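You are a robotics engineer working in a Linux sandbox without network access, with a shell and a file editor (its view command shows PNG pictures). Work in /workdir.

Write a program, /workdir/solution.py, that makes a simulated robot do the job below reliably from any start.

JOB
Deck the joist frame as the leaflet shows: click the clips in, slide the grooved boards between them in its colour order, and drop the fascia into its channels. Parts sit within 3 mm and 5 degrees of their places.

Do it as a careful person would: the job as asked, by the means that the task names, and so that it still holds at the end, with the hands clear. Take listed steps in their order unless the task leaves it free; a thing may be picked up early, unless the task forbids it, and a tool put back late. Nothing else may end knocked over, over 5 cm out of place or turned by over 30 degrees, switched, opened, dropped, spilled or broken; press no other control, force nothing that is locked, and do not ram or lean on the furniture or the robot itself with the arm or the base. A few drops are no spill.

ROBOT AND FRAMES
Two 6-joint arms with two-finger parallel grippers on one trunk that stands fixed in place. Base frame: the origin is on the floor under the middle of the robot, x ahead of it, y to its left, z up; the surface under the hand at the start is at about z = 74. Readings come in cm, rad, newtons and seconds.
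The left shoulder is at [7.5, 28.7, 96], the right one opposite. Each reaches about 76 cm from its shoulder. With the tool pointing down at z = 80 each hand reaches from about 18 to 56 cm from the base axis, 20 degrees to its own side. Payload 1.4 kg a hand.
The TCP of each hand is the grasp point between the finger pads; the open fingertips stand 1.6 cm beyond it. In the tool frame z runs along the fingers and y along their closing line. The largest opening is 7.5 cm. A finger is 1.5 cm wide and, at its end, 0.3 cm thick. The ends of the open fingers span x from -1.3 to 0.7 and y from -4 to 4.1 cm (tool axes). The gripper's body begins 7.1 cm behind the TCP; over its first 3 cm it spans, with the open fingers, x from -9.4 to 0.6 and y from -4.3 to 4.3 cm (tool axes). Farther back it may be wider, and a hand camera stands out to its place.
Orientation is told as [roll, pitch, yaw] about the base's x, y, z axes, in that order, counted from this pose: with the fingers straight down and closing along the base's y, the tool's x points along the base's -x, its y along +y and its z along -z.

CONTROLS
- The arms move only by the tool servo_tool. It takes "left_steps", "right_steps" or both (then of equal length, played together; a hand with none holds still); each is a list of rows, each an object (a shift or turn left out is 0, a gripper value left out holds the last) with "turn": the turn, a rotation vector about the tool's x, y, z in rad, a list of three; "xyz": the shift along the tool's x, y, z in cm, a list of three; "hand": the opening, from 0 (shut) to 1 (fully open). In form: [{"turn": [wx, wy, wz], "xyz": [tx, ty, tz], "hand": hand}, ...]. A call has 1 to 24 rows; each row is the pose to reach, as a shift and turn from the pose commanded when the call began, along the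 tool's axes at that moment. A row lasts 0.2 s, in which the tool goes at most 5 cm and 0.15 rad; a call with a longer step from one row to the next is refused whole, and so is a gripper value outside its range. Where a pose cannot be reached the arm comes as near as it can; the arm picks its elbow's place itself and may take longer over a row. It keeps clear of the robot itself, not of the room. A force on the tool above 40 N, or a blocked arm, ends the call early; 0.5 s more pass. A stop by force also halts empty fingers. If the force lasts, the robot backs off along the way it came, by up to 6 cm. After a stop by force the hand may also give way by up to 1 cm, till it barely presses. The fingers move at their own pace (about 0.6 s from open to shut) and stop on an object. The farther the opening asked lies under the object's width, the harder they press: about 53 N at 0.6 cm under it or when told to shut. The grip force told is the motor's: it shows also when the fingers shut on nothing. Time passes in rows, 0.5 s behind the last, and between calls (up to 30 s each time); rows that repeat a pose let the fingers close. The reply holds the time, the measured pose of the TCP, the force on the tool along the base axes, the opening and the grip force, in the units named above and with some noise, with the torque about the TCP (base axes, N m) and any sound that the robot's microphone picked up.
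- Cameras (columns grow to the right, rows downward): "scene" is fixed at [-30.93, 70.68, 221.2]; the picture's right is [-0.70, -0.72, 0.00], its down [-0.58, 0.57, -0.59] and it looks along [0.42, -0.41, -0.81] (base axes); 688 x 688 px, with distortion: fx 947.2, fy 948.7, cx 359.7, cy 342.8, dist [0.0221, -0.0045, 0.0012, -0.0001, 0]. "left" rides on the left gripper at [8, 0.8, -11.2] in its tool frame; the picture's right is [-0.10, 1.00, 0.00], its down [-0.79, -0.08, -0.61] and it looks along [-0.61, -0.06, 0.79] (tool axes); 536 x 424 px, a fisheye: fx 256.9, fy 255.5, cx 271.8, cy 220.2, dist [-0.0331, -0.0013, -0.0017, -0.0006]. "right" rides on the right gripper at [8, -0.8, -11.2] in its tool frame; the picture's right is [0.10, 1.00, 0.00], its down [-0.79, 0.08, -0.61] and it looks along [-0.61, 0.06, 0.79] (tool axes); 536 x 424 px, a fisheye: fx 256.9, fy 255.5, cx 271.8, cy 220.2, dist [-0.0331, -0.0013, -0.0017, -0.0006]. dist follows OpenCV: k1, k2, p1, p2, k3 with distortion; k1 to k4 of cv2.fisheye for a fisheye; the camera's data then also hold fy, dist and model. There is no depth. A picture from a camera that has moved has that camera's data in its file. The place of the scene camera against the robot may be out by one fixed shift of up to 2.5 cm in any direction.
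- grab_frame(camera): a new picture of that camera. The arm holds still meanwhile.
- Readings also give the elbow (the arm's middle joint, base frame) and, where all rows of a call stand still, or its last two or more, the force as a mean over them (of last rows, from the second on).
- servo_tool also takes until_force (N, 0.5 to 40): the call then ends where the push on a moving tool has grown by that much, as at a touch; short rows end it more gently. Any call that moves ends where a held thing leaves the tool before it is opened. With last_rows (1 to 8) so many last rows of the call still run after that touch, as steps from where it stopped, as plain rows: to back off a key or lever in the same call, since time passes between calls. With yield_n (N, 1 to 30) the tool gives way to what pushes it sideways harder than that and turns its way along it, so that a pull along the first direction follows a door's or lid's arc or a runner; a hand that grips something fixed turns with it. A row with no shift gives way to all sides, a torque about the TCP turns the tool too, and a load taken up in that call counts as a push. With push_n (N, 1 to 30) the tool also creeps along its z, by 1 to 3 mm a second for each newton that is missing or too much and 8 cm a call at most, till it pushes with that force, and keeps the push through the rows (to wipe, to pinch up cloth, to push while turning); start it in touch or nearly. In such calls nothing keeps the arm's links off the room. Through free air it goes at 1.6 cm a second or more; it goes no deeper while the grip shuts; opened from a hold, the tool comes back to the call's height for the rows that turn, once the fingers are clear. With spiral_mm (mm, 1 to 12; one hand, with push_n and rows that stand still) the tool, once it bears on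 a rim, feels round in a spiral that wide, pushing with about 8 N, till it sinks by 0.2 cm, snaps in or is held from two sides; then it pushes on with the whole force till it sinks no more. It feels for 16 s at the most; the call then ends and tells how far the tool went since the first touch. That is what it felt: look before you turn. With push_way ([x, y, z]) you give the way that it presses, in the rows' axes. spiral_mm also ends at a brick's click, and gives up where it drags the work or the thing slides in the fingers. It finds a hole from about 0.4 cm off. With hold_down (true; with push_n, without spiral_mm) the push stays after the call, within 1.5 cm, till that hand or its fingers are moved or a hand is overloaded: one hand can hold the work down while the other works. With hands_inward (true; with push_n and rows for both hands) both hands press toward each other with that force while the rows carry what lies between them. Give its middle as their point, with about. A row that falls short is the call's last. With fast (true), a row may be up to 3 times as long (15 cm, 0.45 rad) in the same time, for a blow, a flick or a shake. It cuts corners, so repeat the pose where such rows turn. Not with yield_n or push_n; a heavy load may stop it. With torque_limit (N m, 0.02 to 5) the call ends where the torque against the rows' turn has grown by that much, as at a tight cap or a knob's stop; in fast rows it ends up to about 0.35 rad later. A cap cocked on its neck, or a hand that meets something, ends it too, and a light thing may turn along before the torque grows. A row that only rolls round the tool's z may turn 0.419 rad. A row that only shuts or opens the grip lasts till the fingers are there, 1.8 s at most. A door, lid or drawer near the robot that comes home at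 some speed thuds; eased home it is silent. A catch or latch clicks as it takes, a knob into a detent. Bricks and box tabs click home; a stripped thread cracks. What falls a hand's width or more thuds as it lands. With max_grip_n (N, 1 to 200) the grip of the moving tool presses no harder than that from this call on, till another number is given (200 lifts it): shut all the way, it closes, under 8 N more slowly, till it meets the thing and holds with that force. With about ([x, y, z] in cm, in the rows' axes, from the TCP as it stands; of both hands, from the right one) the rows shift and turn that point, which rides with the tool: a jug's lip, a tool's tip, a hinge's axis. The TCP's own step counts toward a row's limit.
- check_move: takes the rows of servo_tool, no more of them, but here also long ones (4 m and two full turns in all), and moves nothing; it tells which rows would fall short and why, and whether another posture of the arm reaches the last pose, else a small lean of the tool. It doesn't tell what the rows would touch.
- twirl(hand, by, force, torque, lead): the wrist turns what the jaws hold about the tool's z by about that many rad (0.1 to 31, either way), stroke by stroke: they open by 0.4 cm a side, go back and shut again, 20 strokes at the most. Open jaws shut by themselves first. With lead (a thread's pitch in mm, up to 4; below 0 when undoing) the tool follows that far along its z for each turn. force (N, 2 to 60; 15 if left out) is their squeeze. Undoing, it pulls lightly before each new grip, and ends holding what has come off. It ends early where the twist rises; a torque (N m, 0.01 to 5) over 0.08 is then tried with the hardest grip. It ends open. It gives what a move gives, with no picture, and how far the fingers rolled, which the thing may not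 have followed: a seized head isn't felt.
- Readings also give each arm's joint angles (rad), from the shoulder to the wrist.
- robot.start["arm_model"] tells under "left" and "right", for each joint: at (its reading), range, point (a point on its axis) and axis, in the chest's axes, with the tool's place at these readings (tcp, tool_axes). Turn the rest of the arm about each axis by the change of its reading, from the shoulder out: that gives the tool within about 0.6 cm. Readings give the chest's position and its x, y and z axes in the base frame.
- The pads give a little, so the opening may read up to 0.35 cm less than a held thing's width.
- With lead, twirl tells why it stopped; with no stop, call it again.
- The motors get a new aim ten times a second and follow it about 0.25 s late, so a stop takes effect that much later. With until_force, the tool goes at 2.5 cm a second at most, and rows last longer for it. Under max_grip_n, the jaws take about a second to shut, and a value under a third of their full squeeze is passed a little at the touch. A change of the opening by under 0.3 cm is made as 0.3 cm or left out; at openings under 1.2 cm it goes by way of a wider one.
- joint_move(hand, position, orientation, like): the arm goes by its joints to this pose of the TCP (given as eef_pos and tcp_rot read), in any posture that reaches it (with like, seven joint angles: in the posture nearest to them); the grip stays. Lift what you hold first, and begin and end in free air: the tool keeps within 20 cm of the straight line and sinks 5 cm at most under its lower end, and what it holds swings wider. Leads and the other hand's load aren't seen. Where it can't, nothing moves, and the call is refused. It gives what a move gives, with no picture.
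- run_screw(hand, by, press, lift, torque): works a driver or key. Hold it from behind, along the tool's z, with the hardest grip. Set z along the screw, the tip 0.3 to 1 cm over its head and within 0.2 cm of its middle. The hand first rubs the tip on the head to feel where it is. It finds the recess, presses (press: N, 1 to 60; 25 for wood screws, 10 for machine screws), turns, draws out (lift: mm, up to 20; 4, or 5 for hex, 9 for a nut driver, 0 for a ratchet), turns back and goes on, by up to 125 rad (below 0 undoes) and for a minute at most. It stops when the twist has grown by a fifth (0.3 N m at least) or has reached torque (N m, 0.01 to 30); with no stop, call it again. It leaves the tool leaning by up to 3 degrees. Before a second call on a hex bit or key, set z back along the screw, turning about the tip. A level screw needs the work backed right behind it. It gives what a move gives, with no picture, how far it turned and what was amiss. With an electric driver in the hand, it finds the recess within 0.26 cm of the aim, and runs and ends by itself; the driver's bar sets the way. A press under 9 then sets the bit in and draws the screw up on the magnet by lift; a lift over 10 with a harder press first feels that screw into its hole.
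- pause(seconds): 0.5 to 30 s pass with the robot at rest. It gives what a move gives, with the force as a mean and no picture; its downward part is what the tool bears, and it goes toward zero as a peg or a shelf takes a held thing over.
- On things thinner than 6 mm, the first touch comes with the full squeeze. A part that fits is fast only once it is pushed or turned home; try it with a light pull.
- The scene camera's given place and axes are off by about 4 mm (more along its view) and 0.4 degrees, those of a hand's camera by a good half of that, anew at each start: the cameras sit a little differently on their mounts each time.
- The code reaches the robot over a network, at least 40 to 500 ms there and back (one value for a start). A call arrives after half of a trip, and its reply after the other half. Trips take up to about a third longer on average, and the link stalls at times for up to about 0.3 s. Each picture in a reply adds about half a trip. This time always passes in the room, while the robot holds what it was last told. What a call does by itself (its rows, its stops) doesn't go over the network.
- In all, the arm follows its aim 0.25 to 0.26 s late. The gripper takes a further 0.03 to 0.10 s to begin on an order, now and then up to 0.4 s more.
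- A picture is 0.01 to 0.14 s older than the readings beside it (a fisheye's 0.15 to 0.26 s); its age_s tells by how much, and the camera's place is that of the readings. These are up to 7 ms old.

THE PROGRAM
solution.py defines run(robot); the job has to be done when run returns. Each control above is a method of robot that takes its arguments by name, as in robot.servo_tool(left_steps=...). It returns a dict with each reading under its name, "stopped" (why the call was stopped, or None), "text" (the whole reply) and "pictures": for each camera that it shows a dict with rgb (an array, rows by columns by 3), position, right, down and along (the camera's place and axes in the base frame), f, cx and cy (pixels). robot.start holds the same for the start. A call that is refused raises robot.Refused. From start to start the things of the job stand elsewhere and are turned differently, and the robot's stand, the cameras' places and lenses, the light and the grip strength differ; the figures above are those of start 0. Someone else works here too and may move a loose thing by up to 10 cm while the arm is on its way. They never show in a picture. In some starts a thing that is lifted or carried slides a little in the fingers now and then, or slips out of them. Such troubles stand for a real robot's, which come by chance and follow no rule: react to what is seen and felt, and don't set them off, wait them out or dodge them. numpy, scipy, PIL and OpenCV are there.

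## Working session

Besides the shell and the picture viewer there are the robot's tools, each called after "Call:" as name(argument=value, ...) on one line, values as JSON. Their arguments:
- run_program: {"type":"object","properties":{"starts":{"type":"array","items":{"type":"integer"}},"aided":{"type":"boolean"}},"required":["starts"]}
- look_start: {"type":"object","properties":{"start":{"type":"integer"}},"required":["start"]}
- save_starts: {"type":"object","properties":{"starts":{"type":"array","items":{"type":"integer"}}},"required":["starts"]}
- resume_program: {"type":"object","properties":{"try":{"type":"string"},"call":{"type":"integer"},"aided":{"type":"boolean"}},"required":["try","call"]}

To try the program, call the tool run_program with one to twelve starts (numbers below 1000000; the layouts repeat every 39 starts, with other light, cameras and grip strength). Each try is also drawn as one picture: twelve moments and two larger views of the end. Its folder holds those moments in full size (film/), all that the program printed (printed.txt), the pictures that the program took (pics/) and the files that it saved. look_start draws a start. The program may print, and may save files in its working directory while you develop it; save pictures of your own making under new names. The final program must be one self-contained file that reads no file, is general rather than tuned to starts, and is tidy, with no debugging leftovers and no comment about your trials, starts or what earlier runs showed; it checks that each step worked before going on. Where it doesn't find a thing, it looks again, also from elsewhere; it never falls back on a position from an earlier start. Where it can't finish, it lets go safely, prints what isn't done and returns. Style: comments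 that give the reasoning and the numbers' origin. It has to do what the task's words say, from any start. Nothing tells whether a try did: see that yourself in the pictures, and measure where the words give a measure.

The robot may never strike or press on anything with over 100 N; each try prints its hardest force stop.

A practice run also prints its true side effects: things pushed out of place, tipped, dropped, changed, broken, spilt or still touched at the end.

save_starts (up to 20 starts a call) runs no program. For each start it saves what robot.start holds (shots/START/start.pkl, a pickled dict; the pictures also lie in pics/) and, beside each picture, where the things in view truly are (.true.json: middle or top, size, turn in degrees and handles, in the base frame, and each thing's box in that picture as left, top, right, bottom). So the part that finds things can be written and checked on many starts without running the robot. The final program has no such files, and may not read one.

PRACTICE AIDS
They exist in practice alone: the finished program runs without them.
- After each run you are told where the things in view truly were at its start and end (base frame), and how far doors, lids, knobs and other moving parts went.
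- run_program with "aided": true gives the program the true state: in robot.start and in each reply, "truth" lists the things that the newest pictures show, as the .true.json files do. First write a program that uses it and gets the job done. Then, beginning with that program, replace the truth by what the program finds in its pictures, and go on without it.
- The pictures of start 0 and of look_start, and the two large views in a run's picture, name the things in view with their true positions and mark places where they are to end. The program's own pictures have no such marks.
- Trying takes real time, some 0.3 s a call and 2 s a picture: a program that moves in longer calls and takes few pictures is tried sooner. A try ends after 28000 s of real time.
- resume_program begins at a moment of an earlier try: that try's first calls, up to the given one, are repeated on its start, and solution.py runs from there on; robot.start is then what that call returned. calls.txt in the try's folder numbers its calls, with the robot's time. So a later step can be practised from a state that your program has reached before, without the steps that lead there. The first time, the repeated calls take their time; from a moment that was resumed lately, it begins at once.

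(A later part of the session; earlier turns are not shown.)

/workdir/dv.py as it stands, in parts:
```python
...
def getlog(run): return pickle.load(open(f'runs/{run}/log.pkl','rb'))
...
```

```bash
cd /workdir && cat src/75_boards.py
```

```text
# ---------------------------------------------------------------------------
# Boards
# ---------------------------------------------------------------------------

LANES = (6.4, 0.0, -6.4)
NOSE = shift(BOARD[0] / 2, 0, -BOARD[2])  # amid the lower edge of a board's leading end
# Where a board's nose is (frame x): before the near joist, before the far one, safely on that, and at its clips' wings.
NOSE_NEAR, NOSE_FAR, NOSE_LEDGE, NOSE_FED = -7.3, 2.0, 3.35, 3.7
GRASPED = 15.5  # held this far behind its nose, it gets there while the fingers are still short of the other boards
BOARD_GRASPS = [(abs(lean - 22) / 10, grasp(GRASPED - BOARD[0] / 2, 2.0, lean)) for lean in range(0, 50, 5)]
# Nearer its middle a board is easier to get at, but it must then be put down and taken anew.
SPARE_GRASPS = [(2, grasp(behind, 2.0, lean)) for behind in (3.5, 0) for lean in (0, 15, 30, 45)]
NEAR_WINGS = -JOIST_X - 1.3
# Forward and sideways, row by row. The arm gives about 1 cm for 3 N, so a nose that is held up bears
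# on the clips lightly enough to slide while it is swept twice across the 6 mm in which they catch it.
WRIGGLE = [(0.05 * row, 0.8 * np.sin(row * np.pi / 4)) for row in range(1, 17)] + [(1.2, 0), (1.6, 0), (1.7, 0)]
LEVER = 0.038  # rad. The grooves have this much play on the near clips' wings; raised further, a board prises them out.
PUSH_GAP = 3.4  # both fingers bear on the board's end, between its grooves


def pushing(lean):
    """Tool pose, from the top edge of a board's tail, at which the fingers touch it with their tips 1.7 cm deep."""
    tool = tool_at((0, 0, -1.7), lean) @ inv(FINGERTIP)
    knuckle, root = apply(tool, FINGER_OUTLINES[1][0][1:] * np.array([1, 0, 1]))
    return shift(-max(knuckle[0], np.interp(0, (knuckle[2], root[2]), (knuckle[0], root[0])))) @ tool


class Decker:
    """Feeds a board into its lane and pushes it against the back stop."""

    def __init__(self, room, board, lane):
        self.room, self.board, self.lane = room, board, lane
        self.porter = Porter(room, board, BOARD_GRASPS + SPARE_GRASPS)

    def place(self, nose, above=0.0, rise=0.0):
        """The board with its nose here, rising towards it by this angle."""
        return self.room.frame @ shift(nose, self.lane, above) @ spin(pitch=-rise) @ inv(NOSE)

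    def pusher(self, lean, short, above=0.0):
        """Tool pose that touches the tail of the board while that is this far short of home."""
        return self.place(STOP_X - BOARD[0] - short, above) @ shift(BOARD[0] / 2) @ pushing(lean)

    def pushing_leans(self, hand):
        """What each lean costs. At 40 degrees the fingers' front edges stand upright; with less they press down on the tail."""
        costs, fed = {}, STOP_X - NOSE_FED
        for lean in range(0, 50, 5):
            poses = [self.pusher(lean, fed + 2, 4), self.pusher(lean, fed + 1), self.pusher(lean, -1.5)]
            if all(hand.reaches(T, 0.7) and self.room.clearance(hand, T, PUSH_GAP, ['frame']) > 0.8 for T in poses):
                costs[lean] = hand.strain(poses[-1]) + abs(lean - 35) / 10
        return costs

    def feeding_ways(self):
        """The ways to feed the board in, each with the cost of pushing it home with the same hand."""
        pushes = {hand: min(self.pushing_leans(hand).values(), default=np.inf) for hand in self.room.hands}
        among = [(hand, k) for hand in self.room.hands for k in range(len(BOARD_GRASPS)) if pushes[hand] < np.inf]
        ways = self.porter.ways([self.place(NOSE_NEAR), self.place(NOSE_FED)], among, (0,), ['frame'])
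        fed = {way: self.place(NOSE_FED + 1, 3) @ BOARD_GRASPS[way[1]][1] for way in ways}
        return {way: (cost + pushes[way[0]], flip) for way, (cost, flip) in ways.items() if way[0].reaches(fed[way], 0.7)}

    def nose(self, back=0.0):
        """The held board's nose, or a point this far back from it: along the lane, off its middle and over the joists."""
        T = inv(self.room.frame @ shift(y=self.lane)) @ self.porter.place() @ NOSE @ shift(-back)
        if not back: print('  nose', show(T))  #DBG
        return T[:3, 3]

    def pivoted(self, T, R):
        """A command turned by R (frame axes) about the lane's middle on the near joist."""
        pivot = self.room.frame @ shift(-JOIST_X - 1, self.lane)
        return pivot @ R @ inv(pivot) @ T

    def line_up(self):
        porter, hand = self.porter, self.porter.hand
        for _ in range(3):
            hand.settle(porter.tool(self.place(NOSE_NEAR, 0.6)), 0.15, 2, 0.15, 0.012, porter.held @ NOSE)
            porter.watch()
            if np.all(np.abs(self.nose() - (NOSE_NEAR, 0, 0.6)) < (0.3, 0.2, 0.25)):
                break

    def advance(self, nose):
        """Slide on to here, 3 cm at a time; tells whether it went. It slides so lightly that a hand that lags is held up."""
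        for _ in range(4):
            start = self.nose()[0]
            step = min(nose - start, 3)
            if step < 0.8:
                break
            self.porter.hand.follow([self.porter.shifted(step)], pace=1)
            if self.nose()[0] - start < step / 2 - 0.4:
                return False
        return True

    def enter_near(self, aim_off):
        """The joist stands 6 mm proud of the clips: up to their wings, down onto that ledge, and wriggle in."""
        porter, hand = self.porter, self.porter.hand
        touch, down = NEAR_WINGS + 0.15 - self.nose()[0], self.nose()[2] + 0.6
        hand.follow([porter.shifted(touch), porter.shifted(touch, 0, -down)], pace=0.6)
        porter.watch()
        if not -0.5 < self.nose()[2] < 0.7:  # it has missed the ledge, or hangs on the wings
            return False
        # The wings pass 2 mm over the grooves' lower lips, so the nose must bear on the ledge. It is turned down
        # for that, since a tail that is pressed under the joist's level would lever the clips out.
        nose, tail = (self.nose(back)[2] for back in (0, GRASPED))
        dip = np.degrees(np.clip((nose - tail) / GRASPED, 0, 0.04)) + 0.5
        middle = porter.place() @ NOSE @ shift(-GRASPED)
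        start = shift(z=-np.clip(1.5 * tail, -0.4, 0.7)) @ middle @ spin(pitch=dip) @ inv(middle) @ hand.aim
        aside = aim_off - self.nose()[1]
        hand.send([start] * 2 + [pose(self.room.frame[:3, :3] @ (x, y + aside, 0)) @ start for x, y in WRIGGLE])
        return self.nose()[0] > NEAR_WINGS + 1.1 and self.advance(NOSE_FAR)

    def steer(self, rise):
        """Turn the board along its lane, rising by this angle; tells whether it is between the near clips at all."""
        porter, hand, spare = self.porter, self.porter.hand, LEVER
        for _ in range(3):
            porter.watch(lane=self.lane)
            # Higher, it rides on top of the wings; further back, it has slid in the fingers instead.
            if self.nose()[2] > 1.2 or self.nose()[0] < NOSE_FAR - 4.5:
                return False
            miss = rotvec(spin(pitch=-rise) @ inv(porter.place()) @ self.room.frame)
            miss[1] = max(miss[1], -spare)
            print('  miss', show(pose(R=turned(miss))))  #DBG
            if norm(miss[1:]) < 0.015:
                break
            hand.follow([self.pivoted(hand.aim, pose(R=turned(miss)))], pace=0.3)
            spare += miss[1]
        return True

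    def reach_ledge(self):
        """Bring the nose over the far joist's edge. Rising by 1.8 degrees it would clear that by 3 mm."""
        porter = self.porter
        if not self.steer(1.8):
            return False
        for attempt in range(3):
            along, _, above = self.nose()
            if along >= NOSE_LEDGE:
                break
            aims = [porter.shifted(NOSE_FED + 0.3 - along)]
            if attempt and above < 0.1:  # it has run into the joist's side: back, a degree higher, and on again
                aims = [porter.shifted(-1.2)] + [self.pivoted(porter.shifted(way), spin(pitch=-1)) for way in (-1.2, 0)]
                print('! ledge caught', self.nose())  #DBG
            porter.hand.follow(aims, pace=0.6)
            porter.watch(lane=self.lane)
        if self.nose()[0] < NOSE_LEDGE: print('! ledge missed', self.nose())  #DBG
        return True

    def thread(self, aim_off):
        """One go at getting the nose through the near clips and onto the far joist; tells whether it worked."""
        porter, hand = self.porter, self.porter.hand
        self.line_up()
        outside, through = porter.shifted(-0.5), False
        try:
            through = self.enter_near(aim_off) and self.reach_ledge() and 'pop' not in hand.sounds
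        finally:
            # Straight back first: lifted in its lane, the board would lever the clips out.
            # A pull bends the wrist and raises the nose until it binds, so that is turned down beforehand.
            if hand.load and not through:
                print('! back out', self.board.name, self.nose())  #DBG
                back = porter.shifted(self.room.frame[:3, 0] @ (outside - hand.aim)[:3, 3] - 0.5) @ inv(hand.aim)
                dipped = self.pivoted(hand.aim, spin(pitch=2 * (self.nose()[0] > -JOIST_X)))
                hand.follow([dipped, back @ dipped, outside], pace=1)
        if 'pop' in hand.sounds:
            raise Setback('a clip has come unclicked')
        return through

    def release(self):
        """A hand that trails its command would jump on opening and swing the board, so the command first comes back to it."""
        porter, hand = self.porter, self.porter.hand
        self.room.laid[self.lane] = STOP_X - self.nose()[0]
        hand.slide((hand.reading - hand.aim)[:3, 3] * (0.5, 0.7, 0), pace=1, rest=0)
        hand.grip(BOARD[1] + 0.6)
        hand.follow([porter.shifted(-2, 0, 4.5 + (hand.reading - hand.aim)[2, 3])], gap=porter.gap, pace=1.5)

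    def feed(self):
        room, porter = self.room, self.porter
        porter.fetch(self.feeding_ways())
        hand, hover = porter.hand, self.place(NOSE_NEAR - 2, 3)
        porter.carry(hover)
        porter.post_watcher([hover, self.place(NOSE_FED)])
        grasped = porter.held
        porter.watch([FIRST])
        # The board cannot slide far across the fingers, so that part of the surprise is the arm's own error.
        error = (porter.place() @ inv(grasped) - hand.pose)[:3, 3] * (0, 1, 1)
        hand.offset, porter.held = hand.offset + error, inv(pose(error) @ hand.pose) @ porter.place()
        print('  arm error', error)  #DBG
        # The watcher may be 3 mm out along its line of sight, and is so each time; after a miss, aim off by that.
        if not any(self.thread(aim_off) for aim_off in (0, 0.35, -0.35, 0, 0.6, -0.6, 0)):
            raise Setback(f'the {self.board.name} does not go between the clips')
        room.loose.remove(self.board)
        self.release()

    def sight_laid(self):
        """Measure the board in its lane: notes how far it is from home, and gives its pose."""
        room = self.room
        slacks = [(0.4, 0.06, 0.06, 0.2, 0.2, 0.3), (2, 0.1, 0.1, 1, 1, 1.5)]
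        T = self.porter.watcher.measure(self.place(STOP_X - room.laid[self.lane]), slacks, self.lane)
        if T is None:
            raise Setback(f'the {self.board.name} does not show in its lane')
        print('  laid', show(inv(room.frame @ shift(y=self.lane)) @ T @ NOSE))  #DBG
        room.laid[self.lane] = STOP_X - (inv(room.frame) @ T @ NOSE)[0, 3]
        return T

    def guide_in(self, lying):
        """Take a caught board anew, by the very end of its tail, and wriggle its nose between the far clips."""
        porter, hand = self.porter, self.porter.hand
        tool = porter.tool(lying @ shift(-0.6))
        hand.move(shift(z=3.5) @ tool, gap=porter.gap)
        hand.settle(tool, 0.15, 3, 0.25)
        hand.grip(0)
        if abs(hand.gap - BOARD[1]) > 0.6:
            return porter.let_go()
        porter.held = inv(hand.pose) @ lying
        try:
            if self.nose()[0] < NOSE_LEDGE:
                self.reach_ledge()
            self.steer(0)
            touch = NOSE_FED - self.nose()[0]
            hand.send([porter.shifted(touch + x, 0.7 * y) for x, y in WRIGGLE])
        finally:
            self.release()

    def push_home(self):
        """Let go, the board lies flat and turns freely, so the far clips' tapered fins can centre its nose."""
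        room, porter, hand = self.room, self.porter, self.porter.hand
        leans = self.pushing_leans(hand)
        tool = functools.partial(self.pusher, min(leans, key=leans.get, default=35))

        def short():
            return (inv(room.frame) @ (tool(0) - hand.pose))[0, 3]

        entered, pushes, caught = STOP_X - JOIST_X, 0, False  # how short of home it is once its nose is past the tapers
        for _ in range(8):
            room.go(hand, tool(room.laid[self.lane] + 2, 4), PUSH_GAP, height=0)
            lying = self.sight_laid()
            astray = abs((inv(room.frame) @ lying @ NOSE)[1, 3] - self.lane)
            # Wood against wood, the watcher may be 4 mm out; a board that looks that near after two pushes is home as well.
            if pushes and room.laid[self.lane] < (HOME if pushes == 1 else 0.55):
                room.laid[self.lane] = 0
                return
            if pushes or caught: print('! push again', room.laid[self.lane])  #DBG
            # The fins' tips catch a nose that is 3 mm off the middle.
            if room.laid[self.lane] > entered + 0.7 and (caught or astray > 0.22):
                print('! guide in', room.laid[self.lane], astray)  #DBG
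                self.guide_in(lying)
                caught = False
                continue
            hand.settle(tool(room.laid[self.lane] + 1.0), 0.3, 2, 0.3)
            caught = room.laid[self.lane] > entered
            if caught:
                hand.follow([porter.shifted(short() - room.laid[self.lane] + 2.5, 0, 0.15)], pace=0.35)
                caught = short() > entered
            if not caught:
                # A command 1.5 cm beyond the stop presses with about 4 N; a second push is twice as hard.
                hand.slide((tool(-3 if pushes else -1.5) - hand.pose)[:3, 3], pace=0.8)
                pushes += 1
            room.laid[self.lane] = np.clip(short(), 0, room.laid[self.lane])
            hand.move(tool(room.laid[self.lane] + 1.0), pace=3, rest=0)
        raise Setback(f'the {self.board.name} stops short of the back stop')

    def reclick(self):
        """A pop tells that one of the lane's clips has let go, but not which; a push does the others no harm."""
        room, hand = self.room, self.porter.hand
        if hand and 'pop' in hand.sounds:
            for x, y in SLOTS:
                if abs(y - self.lane) < BOARD[1]:
                    # The fingertips are nearly as wide as the gap between two boards, so they keep to its open side.
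                    aside = sum(0.15 * np.sign(y - lane) for lane in room.laid if abs(y - lane) < BOARD[1])
                    room.tamp(np.array([x, y + aside, CLIP_TOP + 0.1]), 22)
            hand.sounds.clear()

    def lay(self):
        self.reclick()
        if self.lane not in self.room.laid:
            self.room.review()
            Facer(self.room).clear_strip()
            self.feed()
        else:
            self.room.withdraw()
            self.porter.watcher.take_post()
        self.push_home()
        self.reclick()
```

```bash
cd /workdir && cat src/85_job.py src/89_dev.py x8.py && grep -n '^!' runs/062_start255/trace.txt | head -50
```

```text
# ---------------------------------------------------------------------------
# The job
# ---------------------------------------------------------------------------

def persist(room, step, porter=None, tries=6):
    """Try a step several times, with empty hands after each setback; tells whether it worked."""
    for _ in range(tries):
        try:
            if porter:
                porter.unload()
            step()
            return True
        except (Setback, room.left.robot.Refused) as setback:
            print(f'Setback: {setback}.')
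            print('!', room.left.reply['time_s'], room.right.reply['time_s'], setback)  #DBG
    return False


def work(room):
    clipper, facer = Clipper(room), Facer(room)
    deckers = [Decker(room, board, lane) for board, lane in zip((room.grey, room.beige, room.red), LANES)]
    steps = [('finding the frame', room.survey, None)]
    steps += [(f'clip {k + 1}', functools.partial(clipper.fit, slot), clipper.gleaner) for k, slot in enumerate(SLOTS)]
    steps += [(f'the {decker.board.name}', decker.lay, decker.porter) for decker in deckers]
    steps += [('the fascia', facer.fit, facer.porter)]
    steps = [step for step in steps if step[0] not in room.__dict__.setdefault('done', [])]  #DBG
    while steps and persist(room, *steps[0][1:]):
        room.done.append(steps[0][0]); mark(room, steps[0][0])  #DBG
        steps.pop(0)
    for put_back in [clipper.put_back, clipper.gleaner.unload, facer.porter.unload] + [decker.porter.unload for decker in deckers]:
        persist(room, put_back)
    persist(room, room.withdraw)
    print('Not done: ' + ', '.join(step[0] for step in steps) + '.' if steps else 'The deck is done.')
    print('!', [step[0] for step in steps][:1])  #DBG


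def run(robot):
    work(Room(robot))


import glob, io, os, sys, time, traceback  #DBG
class Counter:  #DBG
    def __init__(s, robot): s.robot, s.n, s.start, s.t, s.marks, s.truth = robot, 0, robot.start, 0, [], None  #DBG
    def __getattr__(s, name):  #DBG
        if name == 'Refused': return s.robot.Refused  #DBG
        def call(**k):  #DBG
            s.n += 1; r = getattr(s.robot, name)(**k); s.last = name; s.t = r.get('time_s', s.t); s.truth = r.get('truth', s.truth); return r  #DBG
        return call  #DBG
class Pk(pickle.Pickler):  #DBG
    def persistent_id(s, o): return 'robot' if isinstance(o, Counter) else ('cls:' + o.__name__ if isinstance(o, type) and globals().get(o.__name__) is o and o.__name__ not in ('Rotation',) else None)  #DBG
def mark(room, label=''):  #DBG
    c = room.left.robot  #DBG
    if c.last != 'servo_tool': return  #DBG
    for h in room.hands: h.reply = {k: v for k, v in h.reply.items() if k != 'pictures'}  #DBG
    Pk(open(f'ck_{c.t:.1f}.pkl', 'wb')).dump((c.n, room)); print(f'MARK {label} call {c.n} t {c.t}')  #DBG
def load_room(path, c):  #DBG
    class U(pickle.Unpickler):  #DBG
        def persistent_load(s, p): return c if p == 'robot' else globals()[p[4:]]  #DBG
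    return U(open(path, 'rb')).load()  #DBG
def dev_room(robot):  #DBG
    c = Counter(robot); t = robot.start['time_s']  #DBG
    if t == 0: return Room(c)  #DBG
    start = os.getcwd().split('_start')[-1]  #DBG
    c.n, room = load_room(sorted(glob.glob(f'/workdir/runs/*_start{start}/ck_{t:.1f}.pkl'))[-1], c)  #DBG
    class Fresh: start = pickle.load(open('/workdir/shots/4/start.pkl', 'rb'))  #DBG
    fresh = Room(Fresh)  #DBG
    for a, b in [(room, fresh)] + list(zip(room.hands, fresh.hands)) + list(zip(room.loose, fresh.loose)):  #DBG
        for k, v in vars(b).items(): vars(a).setdefault(k, v)  #DBG
    for h in room.hands: h.note(robot.start)  #DBG
    return room  #DBG
def dev_run(robot, job):  #DBG
    out = sys.stdout; sys.stdout = open('trace.txt', 'w', buffering=1); t0 = time.time()  #DBG
    try: job(dev_room(robot))  #DBG
    except Exception: traceback.print_exc(file=sys.stdout); print(traceback.format_exc()[-600:], file=out)  #DBG
    finally:  #DBG
        sys.stdout = out; pickle.dump(LOG, open('log.pkl', 'wb'))  #DBG
        print(''.join(l for l in open('trace.txt') if l.startswith('!')), f'{len(LOG)} pics {time.time() - t0:.0f}s')  #DBG
def run(robot): dev_run(robot,work)
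536:! back out beige board [-5.68  0.09 -0.05]
557:! back out beige board [-5.4   0.15 -0.15]
560:! 463.1 ['heard: pop']
562:! 463.1 429.2 a clip has come unclicked
703:! back out beige board [-5.68  0.1  -0.02]
728:! 661.3 ['heard: pop']
731:! back out beige board [-5.62  0.12 -0.03]
735:! 664.1 630.8 a clip has come unclicked
863:! back out beige board [-6.11 -0.23 -0.26]
890:! back out beige board [-5.72  0.08 -0.01]
937:! ledge caught [ 3.07 -0.11  0.09]
939:! 878.5 ['heard: pop']
946:! back out beige board [ 3.42 -0.21  0.36]
951:! 885.6 824.8 a clip has come unclicked
1086:! back out beige board [-5.75  0.14  0.06]
1112:! back out beige board [-5.94  0.11 -0.06]
1154:! 1100.2 ['heard: pop']
1169:! back out beige board [ 3.52 -0.13  0.43]
1174:! 1110.0 1048.7 a clip has come unclicked
1315:! back out beige board [-6.11 -0.1   1.26]
1331:! back out beige board [-6.21 -0.21  1.02]
1378:! ledge caught [ 1.59 -0.18 -0.11]
1390:! ledge missed [ 3.02 -0.14  0.04]
1604:! []
```

```bash
cd /workdir && sed -n '490,565p' runs/062_start255/trace.txt | cut -c1-210
```

```text
   beige board 0.97/108 moved [ 0.05 -0.09 -0.03] [ 0.19 -0.27 -0.28]
   at [61.31 28.43 76.5 ] [0.   0.   6.69] twist [0.06 1.72 0.56]
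   l t=408.6 n=5 at [54.88 27.73 76.23] lag [0.28 0.35 0.48] F [ 5.6 -0.6  0.2] gap 6.9/0  
  grasp off [0.08 0.06 0.06] [0.54 0.17 0.08]
   l t=410.0 n=3 at [54.94 27.65 76.15] lag [0.34 0.27 0.4 ] F [ 2.3 -0.3  1.4] gap 5.57/55  
   l t=411.4 n=4 at [54.23 27.76 77.7 ] lag [-0.37  0.38 -1.05] F [-7.3 -0.9 -1.7] gap 5.57/55  
CARRY beige board 10.5
   l t=416.2 n=21 at [39.8  13.27 86.08] lag [-0.28  0.28 -0.65] F [ 3.1 -1.  -0.3] gap 5.57/55  
   l t=421.0 n=21 at [23.96 -4.68 84.01] lag [-0.11  0.36 -0.22] F [-0.4  0.9 -0.5] gap 5.57/56  
POST 0.069 apart 4.4 [ -2. -15.  17.] lean 20 yaw 20
   r t=429.2 n=14 at [ 45.95 -20.13  95.43] lag [-0.38 -0.08 -0.57] F [-1.2 -0.5  0.4] gap 1.5/0  
   pic 64 right
   frame 0.92/186 offset [ 0.05 -0.23 -0.04] twist [ 0.03  1.42 -0.94]
   pic 65 right
   watch 0.93/123 off [ 0.63  0.81 -0.22] [ 2.2  -1.52 -0.14]
  arm error [ 0.    0.84 -0.39]
   l t=431.2 n=4 at [25.4  -4.83 81.61] lag [-0.14  0.57 -0.44] F [-1.8  1.4 -1.3] gap 5.57/55  
   l t=432.1 n=2 at [25.56 -5.22 81.8 ] lag [-0.01  0.39 -0.47] F [-1.4  1.5 -1.3] gap 5.57/55  
   pic 66 right
   watch 0.86/139 off [-0.09 -0.07 -0.04] [ 0.63 -0.39 -0.57]
   watch 0.83/139 off [-0.09 -0.03 -0.11] [ 1.16 -0.76 -0.82]
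  nose [-7.24 -0.27  0.67] [ 0.37 -0.7  -0.39]
   l t=434.0 n=2 at [25.6  -5.2  81.85] lag [ 0.07  0.22 -0.54] F [-0.2 -0.6 -1. ] gap 5.57/55  
   l t=434.9 n=2 at [25.44 -4.89 81.65] lag [-0.02  0.36 -0.83] F [ 0.9  0.1 -1.7] gap 5.57/55  
   pic 67 right
   watch 0.78/139 off [-0.03 -0.    0.  ] [ 0.33 -0.21 -0.12]
   watch 0.78/139 off [-0.02  0.02 -0.03] [ 0.56 -0.29 -0.16]
  nose [-7.42  0.15  0.26] [ 0.59  0.17 -0.11]
   l t=436.9 n=2 at [25.39 -4.83 81.8 ] lag [-0.19  0.57 -1.02] F [ 0.1 -0.7 -2. ] gap 5.57/54  
   l t=437.9 n=2 at [25.58 -5.11 82.02] lag [-0.16  0.51 -0.94] F [ 0.4 -1.8 -1.1] gap 5.57/55  
   pic 68 right
   watch 0.85/139 off [ 0.02  0.06 -0.11] [-0.08  0.09  0.07]
   watch 0.85/139 off [ 0.02  0.07 -0.12] [-0.12  0.02  0.02]
  nose [-7.26 -0.03  0.53] [-0.06  0.19 -0.07]
  nose [-7.26 -0.03  0.53] [-0.06  0.19 -0.07]
  nose [-7.26 -0.03  0.53] [-0.06  0.19 -0.07]
   l t=440.7 n=7 at [26.61 -5.24 81.63] lag [-0.24  0.38 -0.2 ] F [-0.2 -0.3 -0.6] gap 5.57/55  
   pic 69 right
   watch 0.83/133 off [-0.04 -0.03  0.06] [ 0.25 -0.23 -0.4 ]
   watch 0.82/133 off [-0.05 -0.04  0.07] [ 0.28 -0.43 -0.56]
  nose [-6.26 -0.29  0.3 ] [-0.21 -0.27 -0.6 ]
  nose [-6.26 -0.29  0.3 ] [-0.21 -0.27 -0.6 ]
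  nose [-6.26 -0.29  0.3 ] [-0.21 -0.27 -0.6 ]
   l t=446.4 n=21 at [27.28 -4.88 81.84] lag [-1.31  0.45  0.35] F [-6.1  1.2  2.2] gap 5.57/55  
  nose [-5.68  0.09 -0.05] [ 0.37  1.8  -0.63]
  nose [-5.68  0.09 -0.05] [ 0.37  1.8  -0.63]
! back out beige board [-5.68  0.09 -0.05]
  nose [-5.68  0.09 -0.05] [ 0.37  1.8  -0.63]
   l t=449.4 n=12 at [25.35 -4.93 81.86] lag [ 0.11  0.69 -1.1 ] F [ 0.8 -0.6 -2.1] gap 5.57/55  
   l t=450.3 n=2 at [25.43 -5.36 82.4 ] lag [-0.03  0.45 -0.7 ] F [-0.2  0.  -2. ] gap 5.57/55  
   l t=451.3 n=2 at [25.52 -5.06 82.11] lag [-0.09  0.42 -0.61] F [-0.4 -1.  -0.6] gap 5.57/55  
   pic 70 right
   watch 0.81/139 off [ 0.03 -0.04  0.08] [ 0.25 -0.41  0.  ]
   watch 0.81/139 off [ 0.03 -0.03  0.07] [ 0.36 -0.39 -0.01]
  nose [-7.31 -0.03  0.82] [-0.19 -0.29 -0.15]
  nose [-7.31 -0.03  0.82] [-0.19 -0.29 -0.15]
  nose [-7.31 -0.03  0.82] [-0.19 -0.29 -0.15]
   l t=454.5 n=9 at [26.68 -5.14 81.42] lag [-0.1   0.34  0.11] F [-1.2 -0.3  3.4] gap 5.57/55  
   pic 71 right
   watch 0.82/133 off [-0.01  0.06 -0.05] [ 0.09 -0.15 -0.04]
   watch 0.81/135 off [ 0.   0.1 -0.1] [ 0.11 -0.37 -0.14]
  nose [-6.15 -0.13  0.15] [-0.44 -0.62 -0.43]
  nose [-6.15 -0.13  0.15] [-0.44 -0.62 -0.43]
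  nose [-6.15 -0.13  0.15] [-0.44 -0.62 -0.43]
   l t=460.1 n=21 at [27.51 -4.64 81.6 ] lag [-1.02  0.36  0.27] F [-5.7  3.   2. ] gap 5.57/55  
  nose [-5.4   0.15 -0.15] [ 0.18  1.17 -1.32]
  nose [-5.4   0.15 -0.15] [ 0.18  1.17 -1.32]
! back out beige board [-5.4   0.15 -0.15]
  nose [-5.4   0.15 -0.15] [ 0.18  1.17 -1.32]
   l t=463.1 n=12 at [25.19 -4.83 81.7 ] lag [ 0.08  0.65 -1.02] F [ 0.1 -0.3 -2.1] gap 5.57/55  ['heard: pop']
! 463.1 ['heard: pop']
Setback: a clip has come unclicked.
! 463.1 429.2 a clip has come unclicked
CARRY beige board 10.5
   r t=466.3 n=13 at [ 28.02 -45.11 101.69] lag [ 0.02 -0.11 -0.31] F [0.8 0.1 0.4] gap 1.5/0  
   l t=471.3 n=22 at [42.11 15.75 86.64] lag [-0.09  0.29 -0.3 ] F [-1.4  0.5 -2. ] gap 5.57/55  
```

```bash
cd /workdir && for r in 054 055 056 057 058 059 060 061 062; do for d in runs/${r}_start*; do [ -f $d/trace.txt ] && echo -n "$(basename $d | sed 's/_start/:/'):$(grep -c '^! back out' $d/trace.txt)/$(grep -c '^!.*heard: pop' $d/trace.txt) "; done; echo; done; cat q9.py; ls runs | tail -3
```

```text
055:300:0/0 055:303:0/0 055:306:0/0 055:309:0/0 055:313:0/0 055:317:0/0 
056:300:0/0 056:303:0/0 056:309:0/0 056:313:0/0 
057:300:0/0 057:303:0/0 057:309:0/0 057:313:0/0 
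058:306:0/0 058:313:0/0 058:317:0/0 058:320:0/0 058:321:0/0 058:322:0/0 058:323:0/0 058:324:0/0 
059:306:0/0 059:313:0/0 059:317:0/0 059:321:0/0 059:322:0/0 059:323:0/0 059:324:0/0 059:325:0/0 
060:306:0/0 060:313:0/0 060:317:0/0 060:323:0/0 060:326:0/0 060:327:0/0 
061:317:0/0 061:327:0/0 061:328:0/0 061:329:0/0 061:330:0/0 061:331:0/0 
062:217:0/0 062:247:0/0 062:248:0/0 062:249:0/0 062:250:3/0 062:251:1/0 062:252:0/0 062:253:0/0 062:254:0/0 062:255:12/4 062:256:0/0 062:257:1/0 
from dv import *
import sys
L=getlog(sys.argv[1]); ims=[]
for i in map(int,sys.argv[2:]):
    l=L[i]; v=mkview(l); ims.append(overlay(v,[],(20,0,516,424),1.5,mask=False,label=i))
sheet(ims,min(3,len(ims)) if len(ims)!=4 else 2,'v/a.png')
062_start255
062_start256
062_start257
```

```bash
cd /workdir && cat src/40_hand.py | sed -n 1,302p
```

```text
# ---------------------------------------------------------------------------
# Arms and hands
# ---------------------------------------------------------------------------

JOINTS = [0, 1, 3, 4, 5, 6]  # the third of the seven readings is a dummy
STIFFNESS = np.array([80, 80, 80, 10, 10, 10])  # N m/rad, as the joints give under a push on the table
ELBOW = 0.6  # rad. The arm is straight at 0.25; bent this far it has 0.8 cm of reach to spare, at 0.9 rad 2.8 cm.
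PLAY = np.array([0.012, 0.0, 0.025, 0.025, 0.025, 0.025])  # rad: a little over twice what friction holds each joint back


def camera_pose(picture):
    axes = np.array([picture[name] for name in ('right', 'down', 'along')]).T
    return pose(picture['position'], turned(rotvec(axes)))


class Arm:
    """The arm's kinematics, from the model that the robot gives at the start."""

    def __init__(self, start, side):
        model = start['arm_model'][side]
        chest = pose(start['chest position'], np.array(start['chest axes']).T)
        self.home = np.array(model['at'])[JOINTS]
        self.axes = np.array(model['axis'])[JOINTS] @ chest[:3, :3].T
        self.axes /= norm(self.axes, axis=1, keepdims=True)
        self.pivots = apply(chest, np.array(model['point'])[JOINTS])
        self.limits = np.array(model['range'])[JOINTS].T
        self.tool = chest @ pose(model['tcp'], turned(rotvec(np.array(model['tool_axes']).T)))

    def forward(self, joints):
        """Tool pose and its Jacobian."""
        T, axes, pivots = np.eye(4), [], []
        for axis, pivot, R in zip(self.axes, self.pivots, turned(self.axes * (joints - self.home)[:, None])):
            axes.append(T[:3, :3] @ axis)
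            pivots.append(apply(T, pivot))
            T = T @ pose(pivot - R @ pivot, R)
        T = T @ self.tool
        return T, np.vstack([np.cross(axes, T[:3, 3] - pivots).T, np.transpose(axes)])

    def solve(self, target, joints=None):
        """Joint angles for a tool pose, or None if it is out of reach."""
        joints = self.home if joints is None else joints
        scale = np.array([1, 1, 1, 20, 20, 20.0])  # a radian counts like the hand's length
        for _ in range(40):
            T, J = self.forward(joints)
            miss = np.r_[target[:3, 3] - T[:3, 3], rotvec(target[:3, :3] @ T[:3, :3].T)] * scale
            if norm(miss) < 0.005:
                return joints
            J = J * scale[:, None]
            step = J.T @ np.linalg.solve(J @ J.T + 0.2 * np.eye(6), miss)
            joints = np.clip(joints + step * min(1, 0.4 / np.abs(step).max()), *self.limits)
        return None

    def allows(self, joints, elbow):
        """A solution with the elbow still bent by that much (rad) and no joint at its stop."""
        return joints is not None and joints[2] > elbow and \
            np.all(joints > self.limits[0] + 0.06) and np.all(joints < self.limits[1] - 0.06)


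class Hand:
    """One hand. Poses given to it are true ones: `offset` and `twist` turn readings into them."""

    def __init__(self, robot, side):
        self.robot, self.side = robot, side
        self.mirror = 1 if side == 'right' else -1
        self.arm = Arm(robot.start, side)
        self.offset, self.twist = np.zeros(3), np.eye(3)
        self.table_colour = np.array([140.0, 128.0, 110.0])  # a first guess: the room's light is warm
        self.sounds = set()  # heard during its calls
        self.load = None  # the width of what it holds
        self.cargo = np.zeros((0, 3))  # points on that, if it is long (tool axes)
        self.note(robot.start)
        self.aim = self.reading
        self.first_picture = robot.start['pictures'][side]
        self.mount = self.given_mount = inv(self.reading) @ camera_pose(self.first_picture)

    def note(self, reply):
        R = Rotation.from_euler('xyz', reply[self.side + '_tcp_rot']).as_matrix() @ DOWN
        self.reading = pose(reply[self.side + '_eef_pos'], R)
        self.joints = np.array(reply[self.side + '_joint angles'])[JOINTS]
        self.force = np.array(reply[self.side + '_wrist_force'])
        self.gap = reply[self.side + '_finger_gap']
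        self.reply = reply
        self.sounds.update(sound for sound in ('snap', 'pop') if re.search(f'heard.*{sound}', reply['text']))

    @property
    def pose(self):
        return self.as_true(self.reading)

    @property
    def camera(self):
        return self.pose @ self.mount

    def as_true(self, T):
        return pose(T[:3, 3] + self.offset, self.twist @ T[:3, :3])

    def as_read(self, T):
        return pose(T[:3, 3] - self.offset, self.twist.T @ T[:3, :3])

    def correct(self, true_camera, reading=None):
        """Take over where a picture showed the camera to be (at an earlier reading, if given)."""
        T, reading = true_camera @ inv(self.mount), self.reading if reading is None else reading
        self.offset = T[:3, 3] - reading[:3, 3]
        self.twist = turned(rotvec(T[:3, :3] @ reading[:3, :3].T))

    def reaches(self, T, elbow=ELBOW):
        return self.arm.allows(self.arm.solve(self.as_read(T)), elbow)

    def strain(self, T, elbow=ELBOW):
        """What a pose costs: infinite out of reach, and something where the arm is stretched or its wrist wound up."""
        joints = self.arm.solve(self.as_read(T))
        if not self.arm.allows(joints, elbow):
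            return np.inf
        spare = min((joints - self.arm.limits[0]).min(), (self.arm.limits[1] - joints).min())
        return 5 * max(0, 1.1 - joints[2]) + 25 * max(0, 0.85 - joints[2]) + 10 * max(0, 0.25 - spare)

    def off_body(self, T, gap):
        """Least distance of the hand and its load from the robot's body, which the robot judges by the readings."""
        balls = hand_hull(self.mirror, gap)
        if self.load:
            balls = np.vstack([balls, np.pad(self.cargo, ((0, 0), (0, 1)))])
        return min((distance_to_box(apply(self.as_read(T), balls[:, :3]), np.eye(4), box) - balls[:, 3]).min() for box in ROBOT_BOXES)

    def drawn_in(self, T):
        """The pose, drawn towards the shoulder until the elbow is well bent."""
        inward = (self.arm.pivots[0] - T[:3, 3]) * (1, 1, 0)
        steps = (pose(inward / norm(inward) * step) @ T for step in range(8))
        return next((step for step in steps if self.reaches(step, 0.75)), T)

    def detour(self, start, end):
        """Poses to pass on the way, if a straight line would run a joint into its stop: those of a move by the joints."""
        first, last = (self.arm.solve(self.as_read(T)) for T in (start, end))
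        joints, parts = first, np.arange(1, 6) / 6
        for part in parts:
            if joints is not None:
                joints = self.arm.solve(self.as_read(between(start, end, part)), joints)
                joints = joints if self.arm.allows(joints, 0.3) else None
        if first is None or last is None or (joints is not None and np.abs(joints - last).max() < 1):
            return []
        vias = [self.as_true(self.arm.forward(first + part * (last - first))[0]) for part in parts]
        print('   DETOUR')  #DBG
        return [pose((*T[:2, 3], between(start, end, part)[2, 3]), T[:3, :3]) for T, part in zip(vias, parts)]

    def crossing(self, start, end):
        """Poses to pass between these two. A long load that turns close by would hit the robot, so it is taken further out."""
        for out in range(0, 16, 2):
            way = [shift(out) @ start, *self.detour(shift(out) @ start, shift(out) @ end), shift(out) @ end]
            if all(self.off_body(between(a, b, part), self.gap) > 0 for a, b in zip(way, way[1:]) for part in np.arange(1, 8) / 8):
                if out: print('   OUT', out)  #DBG
                return way if out else way[1:-1]
        return self.detour(start, end)

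    def told(self, words):
        return words in self.reply['text']

    def send(self, aims, gap=None, **options):
        """One call through these commanded poses; tells whether it ran to its end."""
        rows = []
        for aim in aims:
            step = inv(self.aim) @ aim
            rows.append({'xyz': step[:3, 3].tolist(), 'turn': rotvec(step).tolist()})
            if gap is not None:
                rows[-1]['hand'] = gap / FULL_GAP
        self.note(self.robot.servo_tool(**{self.side + '_steps': rows}, **options))
        # A call that is cut short leaves the command where the tool stands.
        whole = not self.reply['stopped'] and not self.told('out of reach') and not self.told('now the measured')
        self.aim = aims[-1] if whole else self.reading
        extra = [t for t in self.reply['text'].split('\n') if not t.startswith(('left_', 'right_', 'time_s', 'chest', 'left joints', 'right joints'))]  #DBG
        print(f"   {self.side[0]} t={self.reply['time_s']} n={len(rows)} at {self.pose[:3, 3]} lag {self.reading[:3, 3] - aims[-1][:3, 3]} F {self.force} gap {self.gap}/{self.reply[self.side + '_gripper_force']:.0f} { {k: v for k, v in options.items() if k != 'push_way'} or ''} {extra or ''}")  #DBG
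        if self.told('heard') and not self.told('heard: snap'): print('!', self.reply['time_s'], [t for t in extra if 'heard' in t])  #DBG
        if self.told('out of reach'):  # the arm is still swinging from its sudden halt
            self.note({**self.robot.pause(seconds=1.0), 'text': self.reply['text'], 'stopped': self.reply['stopped']})
            self.aim = self.reading
        if self.load and self.gap < 0.55 * self.load:
            self.load = None
            raise Slip(f'what the {self.side} hand held has slipped out')
        return whole

    def follow(self, aims, gap=None, pace=4.5, rest=1, **options):
        """Go through commanded poses in straight lines at up to `pace` cm a row, then rest some rows.

        The arms are springy and would swing on after a sudden stop, so each leg is eased in and out.
        """
        rows, last = [], self.aim
        for aim in aims:
            way, turn = aim[:3, 3] - last[:3, 3], rotvec(aim[:3, :3] @ last[:3, :3].T)
            count = int(np.ceil(np.pi / 2 * max(norm(way) / pace, norm(turn) / 0.14, 1e-6)))
            rows += [between(last, aim, part) for part in (1 - np.cos(np.pi * np.arange(1, count + 1) / count)) / 2]
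            last = aim
        rows += [last] * rest
        calls = np.array_split(np.arange(len(rows)), (len(rows) + 23) // 24)
        return all(self.send(rows[call[0]:call[-1] + 1], gap, **options) for call in calls)

    def move(self, *targets, **options):
        return self.follow([self.as_read(T) for T in targets], **options)

    def miss(self, target, point):
        """Shift and turn that would bring `point` (tool axes) to where it is with the tool at the target."""
        return ((target - self.pose) @ point)[:3, 3], rotvec(target[:3, :3] @ self.pose[:3, :3].T)

    def aimed_off(self, target, point, askew):
        """The command plus what the tool misses. A turn under `askew` (rad) would only be lost in the wrist's friction."""
        way, turn = self.miss(target, point)
        turn = turned(turn * (norm(turn) >= askew))
        return pose(self.aim[:3, 3] + way - (turn - np.eye(3)) @ self.pose[:3, :3] @ point[:3, 3], turn @ self.aim[:3, :3])

    def settle(self, target, within=0.1, tries=3, above=0.15, askew=0.015, point=shift()):
        """Joint friction leaves the tool some millimetres off its command, so aim off by what is missing.

        It is content with `point` `within` this distance sideways, up to `above` too high or low, and `askew`.
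        """
        for attempt in range(tries + 1):
            way, turn = self.miss(target, point)
            if norm(way[:2]) < within and abs(way[2]) < above and norm(turn) < askew:
                return True
            # Friction accounts for a centimetre; a tool that lags more is up against something.
            blocked = attempt and norm(self.aim[:3, 3] - self.reading[:3, 3]) > 1.8
            if attempt == tries or blocked or not self.follow([self.aimed_off(target, point, askew)], pace=1.5):
                return False

    def come_down(self, aim):
        """Reach a command from above, with each joint already turning the way that it turns to go further down.

        Friction then holds every joint back alike each time, and the tool goes on down without swerving.
        """
        joints = self.arm.solve(aim, self.joints)
        if joints is None:
            raise Setback(f'the {self.side} arm does not reach that far')
        rates = np.linalg.solve(self.arm.forward(joints)[1], (0, 0, -1, 0, 0, 0))
        run_up = shift(z=2.5) @ self.arm.forward(joints - np.where(rates > -0.001, PLAY, -PLAY))[0]
        self.follow([shift(z=1.5) @ self.aim, run_up, run_up, aim], pace=1.2, rest=2)

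    def bent(self, T, point, forces):
        """Commands with which the tool at T (as read) pushes straight down through a point (tool axes) with these forces.

        The wrist is far softer than the shoulder, so a command that just sinks would push askew.
        Instead each joint is told to turn as far as the load would bend it.
        """
        joints = self.arm.solve(T, self.joints)
        joints = self.joints if joints is None else joints
        free, J = self.arm.forward(joints)
        bend = J.T @ np.r_[-UP, np.cross(free[:3, :3] @ point, -UP)] / 100 / STIFFNESS
        return [T @ inv(free) @ self.arm.forward(joints + bend * force)[0] for force in forces]

    def press(self, point, force):
        """Push down until the force has grown by this much; the command goes half as far again, for the joints' friction."""
        before = self.aim
        aims = self.bent(before, point, np.arange(1, 25) / 16 * force)
        self.send(aims, until_force=force)
        if not self.reply['stopped']:
            last_row = re.search(r'the arm can: row (\d+)', self.reply['text'])
            self.aim = aims[int(last_row[1]) - 1 if last_row else -1]
            self.follow([before])

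    def slide(self, way, **options):
        """Shift the command by this much along the base's axes."""
        return self.follow([pose(way) @ self.aim], **options)

    def grip(self, gap):
        self.load = None
        self.send([self.aim] * 3, gap)

    def view(self, picture, gap):
        """A picture of this hand's camera with the hand's own parts masked."""
        view, to_camera = View(picture, self.table_colour), inv(self.mount)
        for side, lines in finger_lines(self.mirror, gap):
            for part in (slice(0, 2), slice(1, None)):
                view.cover(apply(to_camera, np.vstack([line[part] for line in lines])))
            root = ((-5, 0.6), side * (gap / 2 + np.array([0.25, 2.4])), (-7.5, -5))
            view.cover(apply(to_camera, corners(root)))
        # The rack and the body behind it, in slices, since the fisheye bends their edge.
        for y in np.arange(-4.8, 4, 1.6):
            view.cover(apply(to_camera, corners(((0, 0.7), (y, y + 1.6), (-14, -6.5)))))
        return view

    def look(self, masked=True):
        """A picture taken at rest: it is a quarter of a second old, so a swinging hand would be misplaced."""
        for _ in range(3):
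            picture = self.robot.grab_frame(camera=self.side)['pictures'][self.side]
            moved = norm((self.reading @ self.given_mount)[:3, 3] - picture['position'])
            if moved < 0.22:
                break
            print('   swinging', moved)  #DBG
            self.note(self.robot.pause(seconds=0.5))
        view = self.view(picture, self.gap) if masked else View(picture, self.table_colour)
        LOG.append(dict(side=self.side, picture=picture, reading=self.reading, pose=self.pose, mount=self.mount, white=self.table_colour, gap=self.gap, t=self.reply['time_s'], truth=getattr(self.robot, 'truth', None)))  #DBG
        print(f'   pic {len(LOG) - 1} {self.side}')  #DBG
        return view

    def calibrate(self):
        """The camera sits some 2 mm off its given place; its view of the open fingers tells how."""
        view = self.look(masked=False)
        # Turned about the camera, so that the slack stays a shift of 2 mm and a turn of 0.2 degrees.
        shape = finger_shape(self.mirror, self.gap)
        shape.points = shape.points - self.mount[:3, 3]
        to_eye = pose(self.mount[:3, 3])
        fit = search(view, shape, inv(self.mount) @ to_eye, (0.2, 0.2, 0.2, 0.2, 0.2, 0.2), radius=10)
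        print('calib', self.side, fit.share, fit.count, show(to_eye @ inv(fit.T)))  #DBG
        if fit.share > 0.6:
            self.mount = to_eye @ inv(fit.T)
        return fit.share > 0.6
```

```bash
cd /workdir && cat dv.py | head -60; python - <<'P'
from dv import *
L=getlog('runs/062_start255') if False else None
P
```

```text
from core import *
from PIL import Image
from lib import sheet
def getlog(run): return pickle.load(open(f'runs/{run}/log.pkl','rb'))
class FakeRobot:
    def __init__(s,l): s.l=l
    def grab_frame(s,camera): return {'pictures':{camera:s.l['picture']}}
def mkview(l,**kw):
    h=Hand.__new__(Hand); h.robot=FakeRobot(l); h.side=l['side']; h.mirror=1 if h.side=='right' else -1; h.mount=l['mount']; h.table_colour=l.get('white',np.full(3,128.)); h.gap=l['gap']; h.reading=l['reading']; h.offset=np.zeros(3); h.twist=np.eye(3); h.reply={'time_s':0}; h.given_mount=inv(l['reading'])@camera_pose(l['picture'])
    import io,contextlib
    with contextlib.redirect_stdout(io.StringIO()): v=h.look(**kw)
    return v
def overlay(v,items,box=None,k=3,g=1.4,mask=False,label=None):
    im=(255*(v.rgb/255.)**(1/g)).astype(np.uint8)
    if mask: im[v.free==0]=(im[v.free==0]*.6+np.array([0,0,100])*.4).astype(np.uint8)
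    im=cv2.resize(im,None,fx=k,fy=k,interpolation=cv2.INTER_CUBIC)
    for shape,T in items:
        px,n,seen=shape.outline(v,T)
        for (u,w),s in zip(px,seen):
            if abs(u)<2000 and abs(w)<2000: cv2.circle(im,(int((u+.5)*k),int((w+.5)*k)),1,(0,255,255) if s else (255,0,0),-1)
    if box is not None: im=im[int(box[1]*k):int(box[3]*k),int(box[0]*k):int(box[2]*k)]
    im=np.ascontiguousarray(im[::-1,::-1])
    if label is not None: cv2.putText(im,str(label),(5,20),0,.6,(0,0,255),2)
    return im
```

```bash
cd /workdir && cat src/30_parts.py | sed -n 1,110p
```

```text
# ---------------------------------------------------------------------------
# The kit's measures, taken from pictures of it from several sides
# ---------------------------------------------------------------------------

TABLE = 74.0
# Frame axes: origin on the joists' top amid the eight slots, x towards the back stop, y to the left.
FRAME_HEIGHT = 5.0
JOIST_X, JOIST_HALF = 5.0, 1.91
SLOT_YS = (9.6, 3.2, -3.2, -9.6)
SLOT_HALF = (0.8, 0.3)
RAIL_IN, RAIL_OUT, RAIL_FRONT, RAIL_BACK = 11.52, 13.67, -8.55, 10.45
STOP_X, STOP_TOP = 8.55, 2.9
CHANNEL_FRONT, CHANNEL_TOP = -10.65, -1.0
FRAME_BOXES = [((CHANNEL_FRONT, RAIL_BACK), (-RAIL_OUT, RAIL_OUT), (-FRAME_HEIGHT, 0)),
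               ((-8.5, RAIL_BACK), (-RAIL_IN, RAIL_IN), (0, STOP_TOP))]
FRAME_SOLIDS = [((x - JOIST_HALF, x + JOIST_HALF), (-RAIL_IN, RAIL_IN), (-FRAME_HEIGHT, 0)) for x in (-JOIST_X, JOIST_X)] + \
               [((RAIL_FRONT, RAIL_BACK), y, (-FRAME_HEIGHT, 0)) for y in ((-RAIL_OUT, -RAIL_IN), (RAIL_IN, RAIL_OUT))] + \
               [((STOP_X, RAIL_BACK), (-RAIL_IN, RAIL_IN), (-FRAME_HEIGHT, STOP_TOP))]
CHANNEL_BOXES = [((CHANNEL_FRONT, RAIL_FRONT), y, (-FRAME_HEIGHT, CHANNEL_TOP)) for y in ((-RAIL_OUT, -RAIL_IN), (RAIL_IN, RAIL_OUT))]
LEAFLET_BOX = ((17, 35), (-34, 16), (-FRAME_HEIGHT, 22))  # it stands behind the frame and leans away
# The robot's own platform and shoulders, in base axes, with the margin that it keeps from them.
ROBOT_BOXES = [((-15, 16), (-45.5, 45.5), (TABLE, 90))] + [((0, 10.5), (y - 4.5, y + 4.5), (90, 104)) for y in (-30, 30)]
BOARD, GROOVE = (17.0, 5.6, 2.5), (-1.57, -0.82)  # the grooves' heights count from the board's top
STANDING, FALLEN = (25.6, 1.6, 7.5), (25.6, 7.5, 1.6)  # the fascia's size either way
HOME = 0.15  # a board counts as home this near the back stop: half of what the job allows
# Holder axes: origin amid its top, x along the clips' fins.
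HOLDER_SEATS = [(x, y) for x in (-2.5, 2.5) for y in (5.7, 1.9, -1.9, -5.7)]
# Clip axes: origin where the fin stands on the wood, x along the fin.
CLIP_TOP, CLIP_TENON = 2.45, 1.2
CLIP_BOX = ((-1.3, 1.3), (-0.95, 0.95), (-CLIP_TENON, CLIP_TOP))


def prism(plan, heights):
    """Corners of an upright prism whose plan is mirrored about x and y."""
    return np.array([(a * x, b * y, z) for x, y in plan for a in (1, -1) for b in (1, -1) for z in heights])


CLIP_PARTS = [prism([(0.77, 0.29)], (-CLIP_TENON, 0)),          # tenon
              prism([(0.81, 0.34), (1.3, 0.1)], (0, CLIP_TOP)),  # fin
              prism([(0.55, 0.94), (1.3, 0.6)], (1.14, 1.34))]   # wings


def clip_solids(x, y, z=0.0):
    """Boxes round a standing clip's fin and wings, with 1.5 mm to spare."""
    return [((x - 1.45, x + 1.45), (y - 0.45, y + 0.45), (z - 0.2, z + CLIP_TOP + 0.15)),
            ((x - 1.45, x + 1.45), (y - 1.1, y + 1.1), (z + 0.95, z + 1.55))]


def laid_box(lane, short, spare=0.0):
    """The box round a board that lies in a lane, this far short of the back stop."""
    return grown(((STOP_X - short - BOARD[0], STOP_X - short), (lane - BOARD[1] / 2, lane + BOARD[1] / 2), (0, BOARD[2])), spare)


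def frame_shape(extra_solids=(), extra_edges=()):
    edges = list(extra_edges)
    for x in (-JOIST_X, JOIST_X):
        for s in (-1, 1):
            edges.append(((x + s * JOIST_HALF, -RAIL_IN, 0), (x + s * JOIST_HALF, RAIL_IN, 0), (-s, 0, 0), 30))
            for y in SLOT_YS:
                dx, dy = s * SLOT_HALF[0], s * SLOT_HALF[1]
                edges.append(((x - 0.6, y + dy, 0), (x + 0.6, y + dy, 0), (0, s, 0), 4))
                edges.append(((x + dx, y - 0.1, 0), (x + dx, y + 0.1, 0), (s, 0, 0), 1))
    for s in (-1, 1):
        inner, outer = s * RAIL_IN, s * RAIL_OUT
        edges += [((RAIL_FRONT, outer, 0), (RAIL_BACK, outer, 0), (0, -s, 0), 30),
                  ((-3, inner, 0), (3, inner, 0), (0, s, 0), 10),
                  ((RAIL_FRONT, inner, 0), (-7, inner, 0), (0, s, 0), 3),
                  ((RAIL_FRONT, inner, 0), (RAIL_FRONT, outer, 0), (1, 0, 0), 5),
                  ((STOP_X, inner, STOP_TOP), (RAIL_BACK, inner, STOP_TOP), (0, -s, 0), 3)]
    edges.append(((STOP_X, -RAIL_IN, STOP_TOP), (STOP_X, RAIL_IN, STOP_TOP), (1, 0, 0), 24))
    return Shape(edges, WOOD, FRAME_SOLIDS + list(extra_solids))


def blackness(colours):
    """1 for the clips' colour, which has under half of the table's brightness and none of the wood's hue."""
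    green, red, _ = np.moveaxis(shade(colours), -1, 0)
    return np.clip((-0.45 - green) / 0.3, 0, 1) * (red < 0.35)


class Thing:
    """A loose box on the table. Its axes start amid its top; `T` is where it was last seen.

    `colour` is the shade of its top, and `spread` how far its hue may stray from that. Its edges show `inset`
    inside their places: they are slightly rounded, and blur eats into a dark thing.
    """

    def __init__(self, name, size, tint, colour, spread=0.12, inset=0.03):
        self.name, self.size, self.tint, self.colour = name, size, tint, np.array(colour)
        self.spread, self.inset = spread, inset
        self.groove = GROOVE if size == BOARD else ()
        self.seats = []  # where clips stand on it
        self.T = None

    @property
    def box(self):
        length, width, height = self.size
        return (-length / 2, length / 2), (-width / 2, width / 2), (-height, 0)

    @property
    def height(self):
        return TABLE + self.size[2]

    @property
    def solids(self):
        return [box for seat in self.seats for box in clip_solids(*seat)]

    def rest_at(self, T):
        self.T = shift(*T[:2, 3], self.height) @ spin(yaw=heading(T))

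    def shape(self, seen=None):
```

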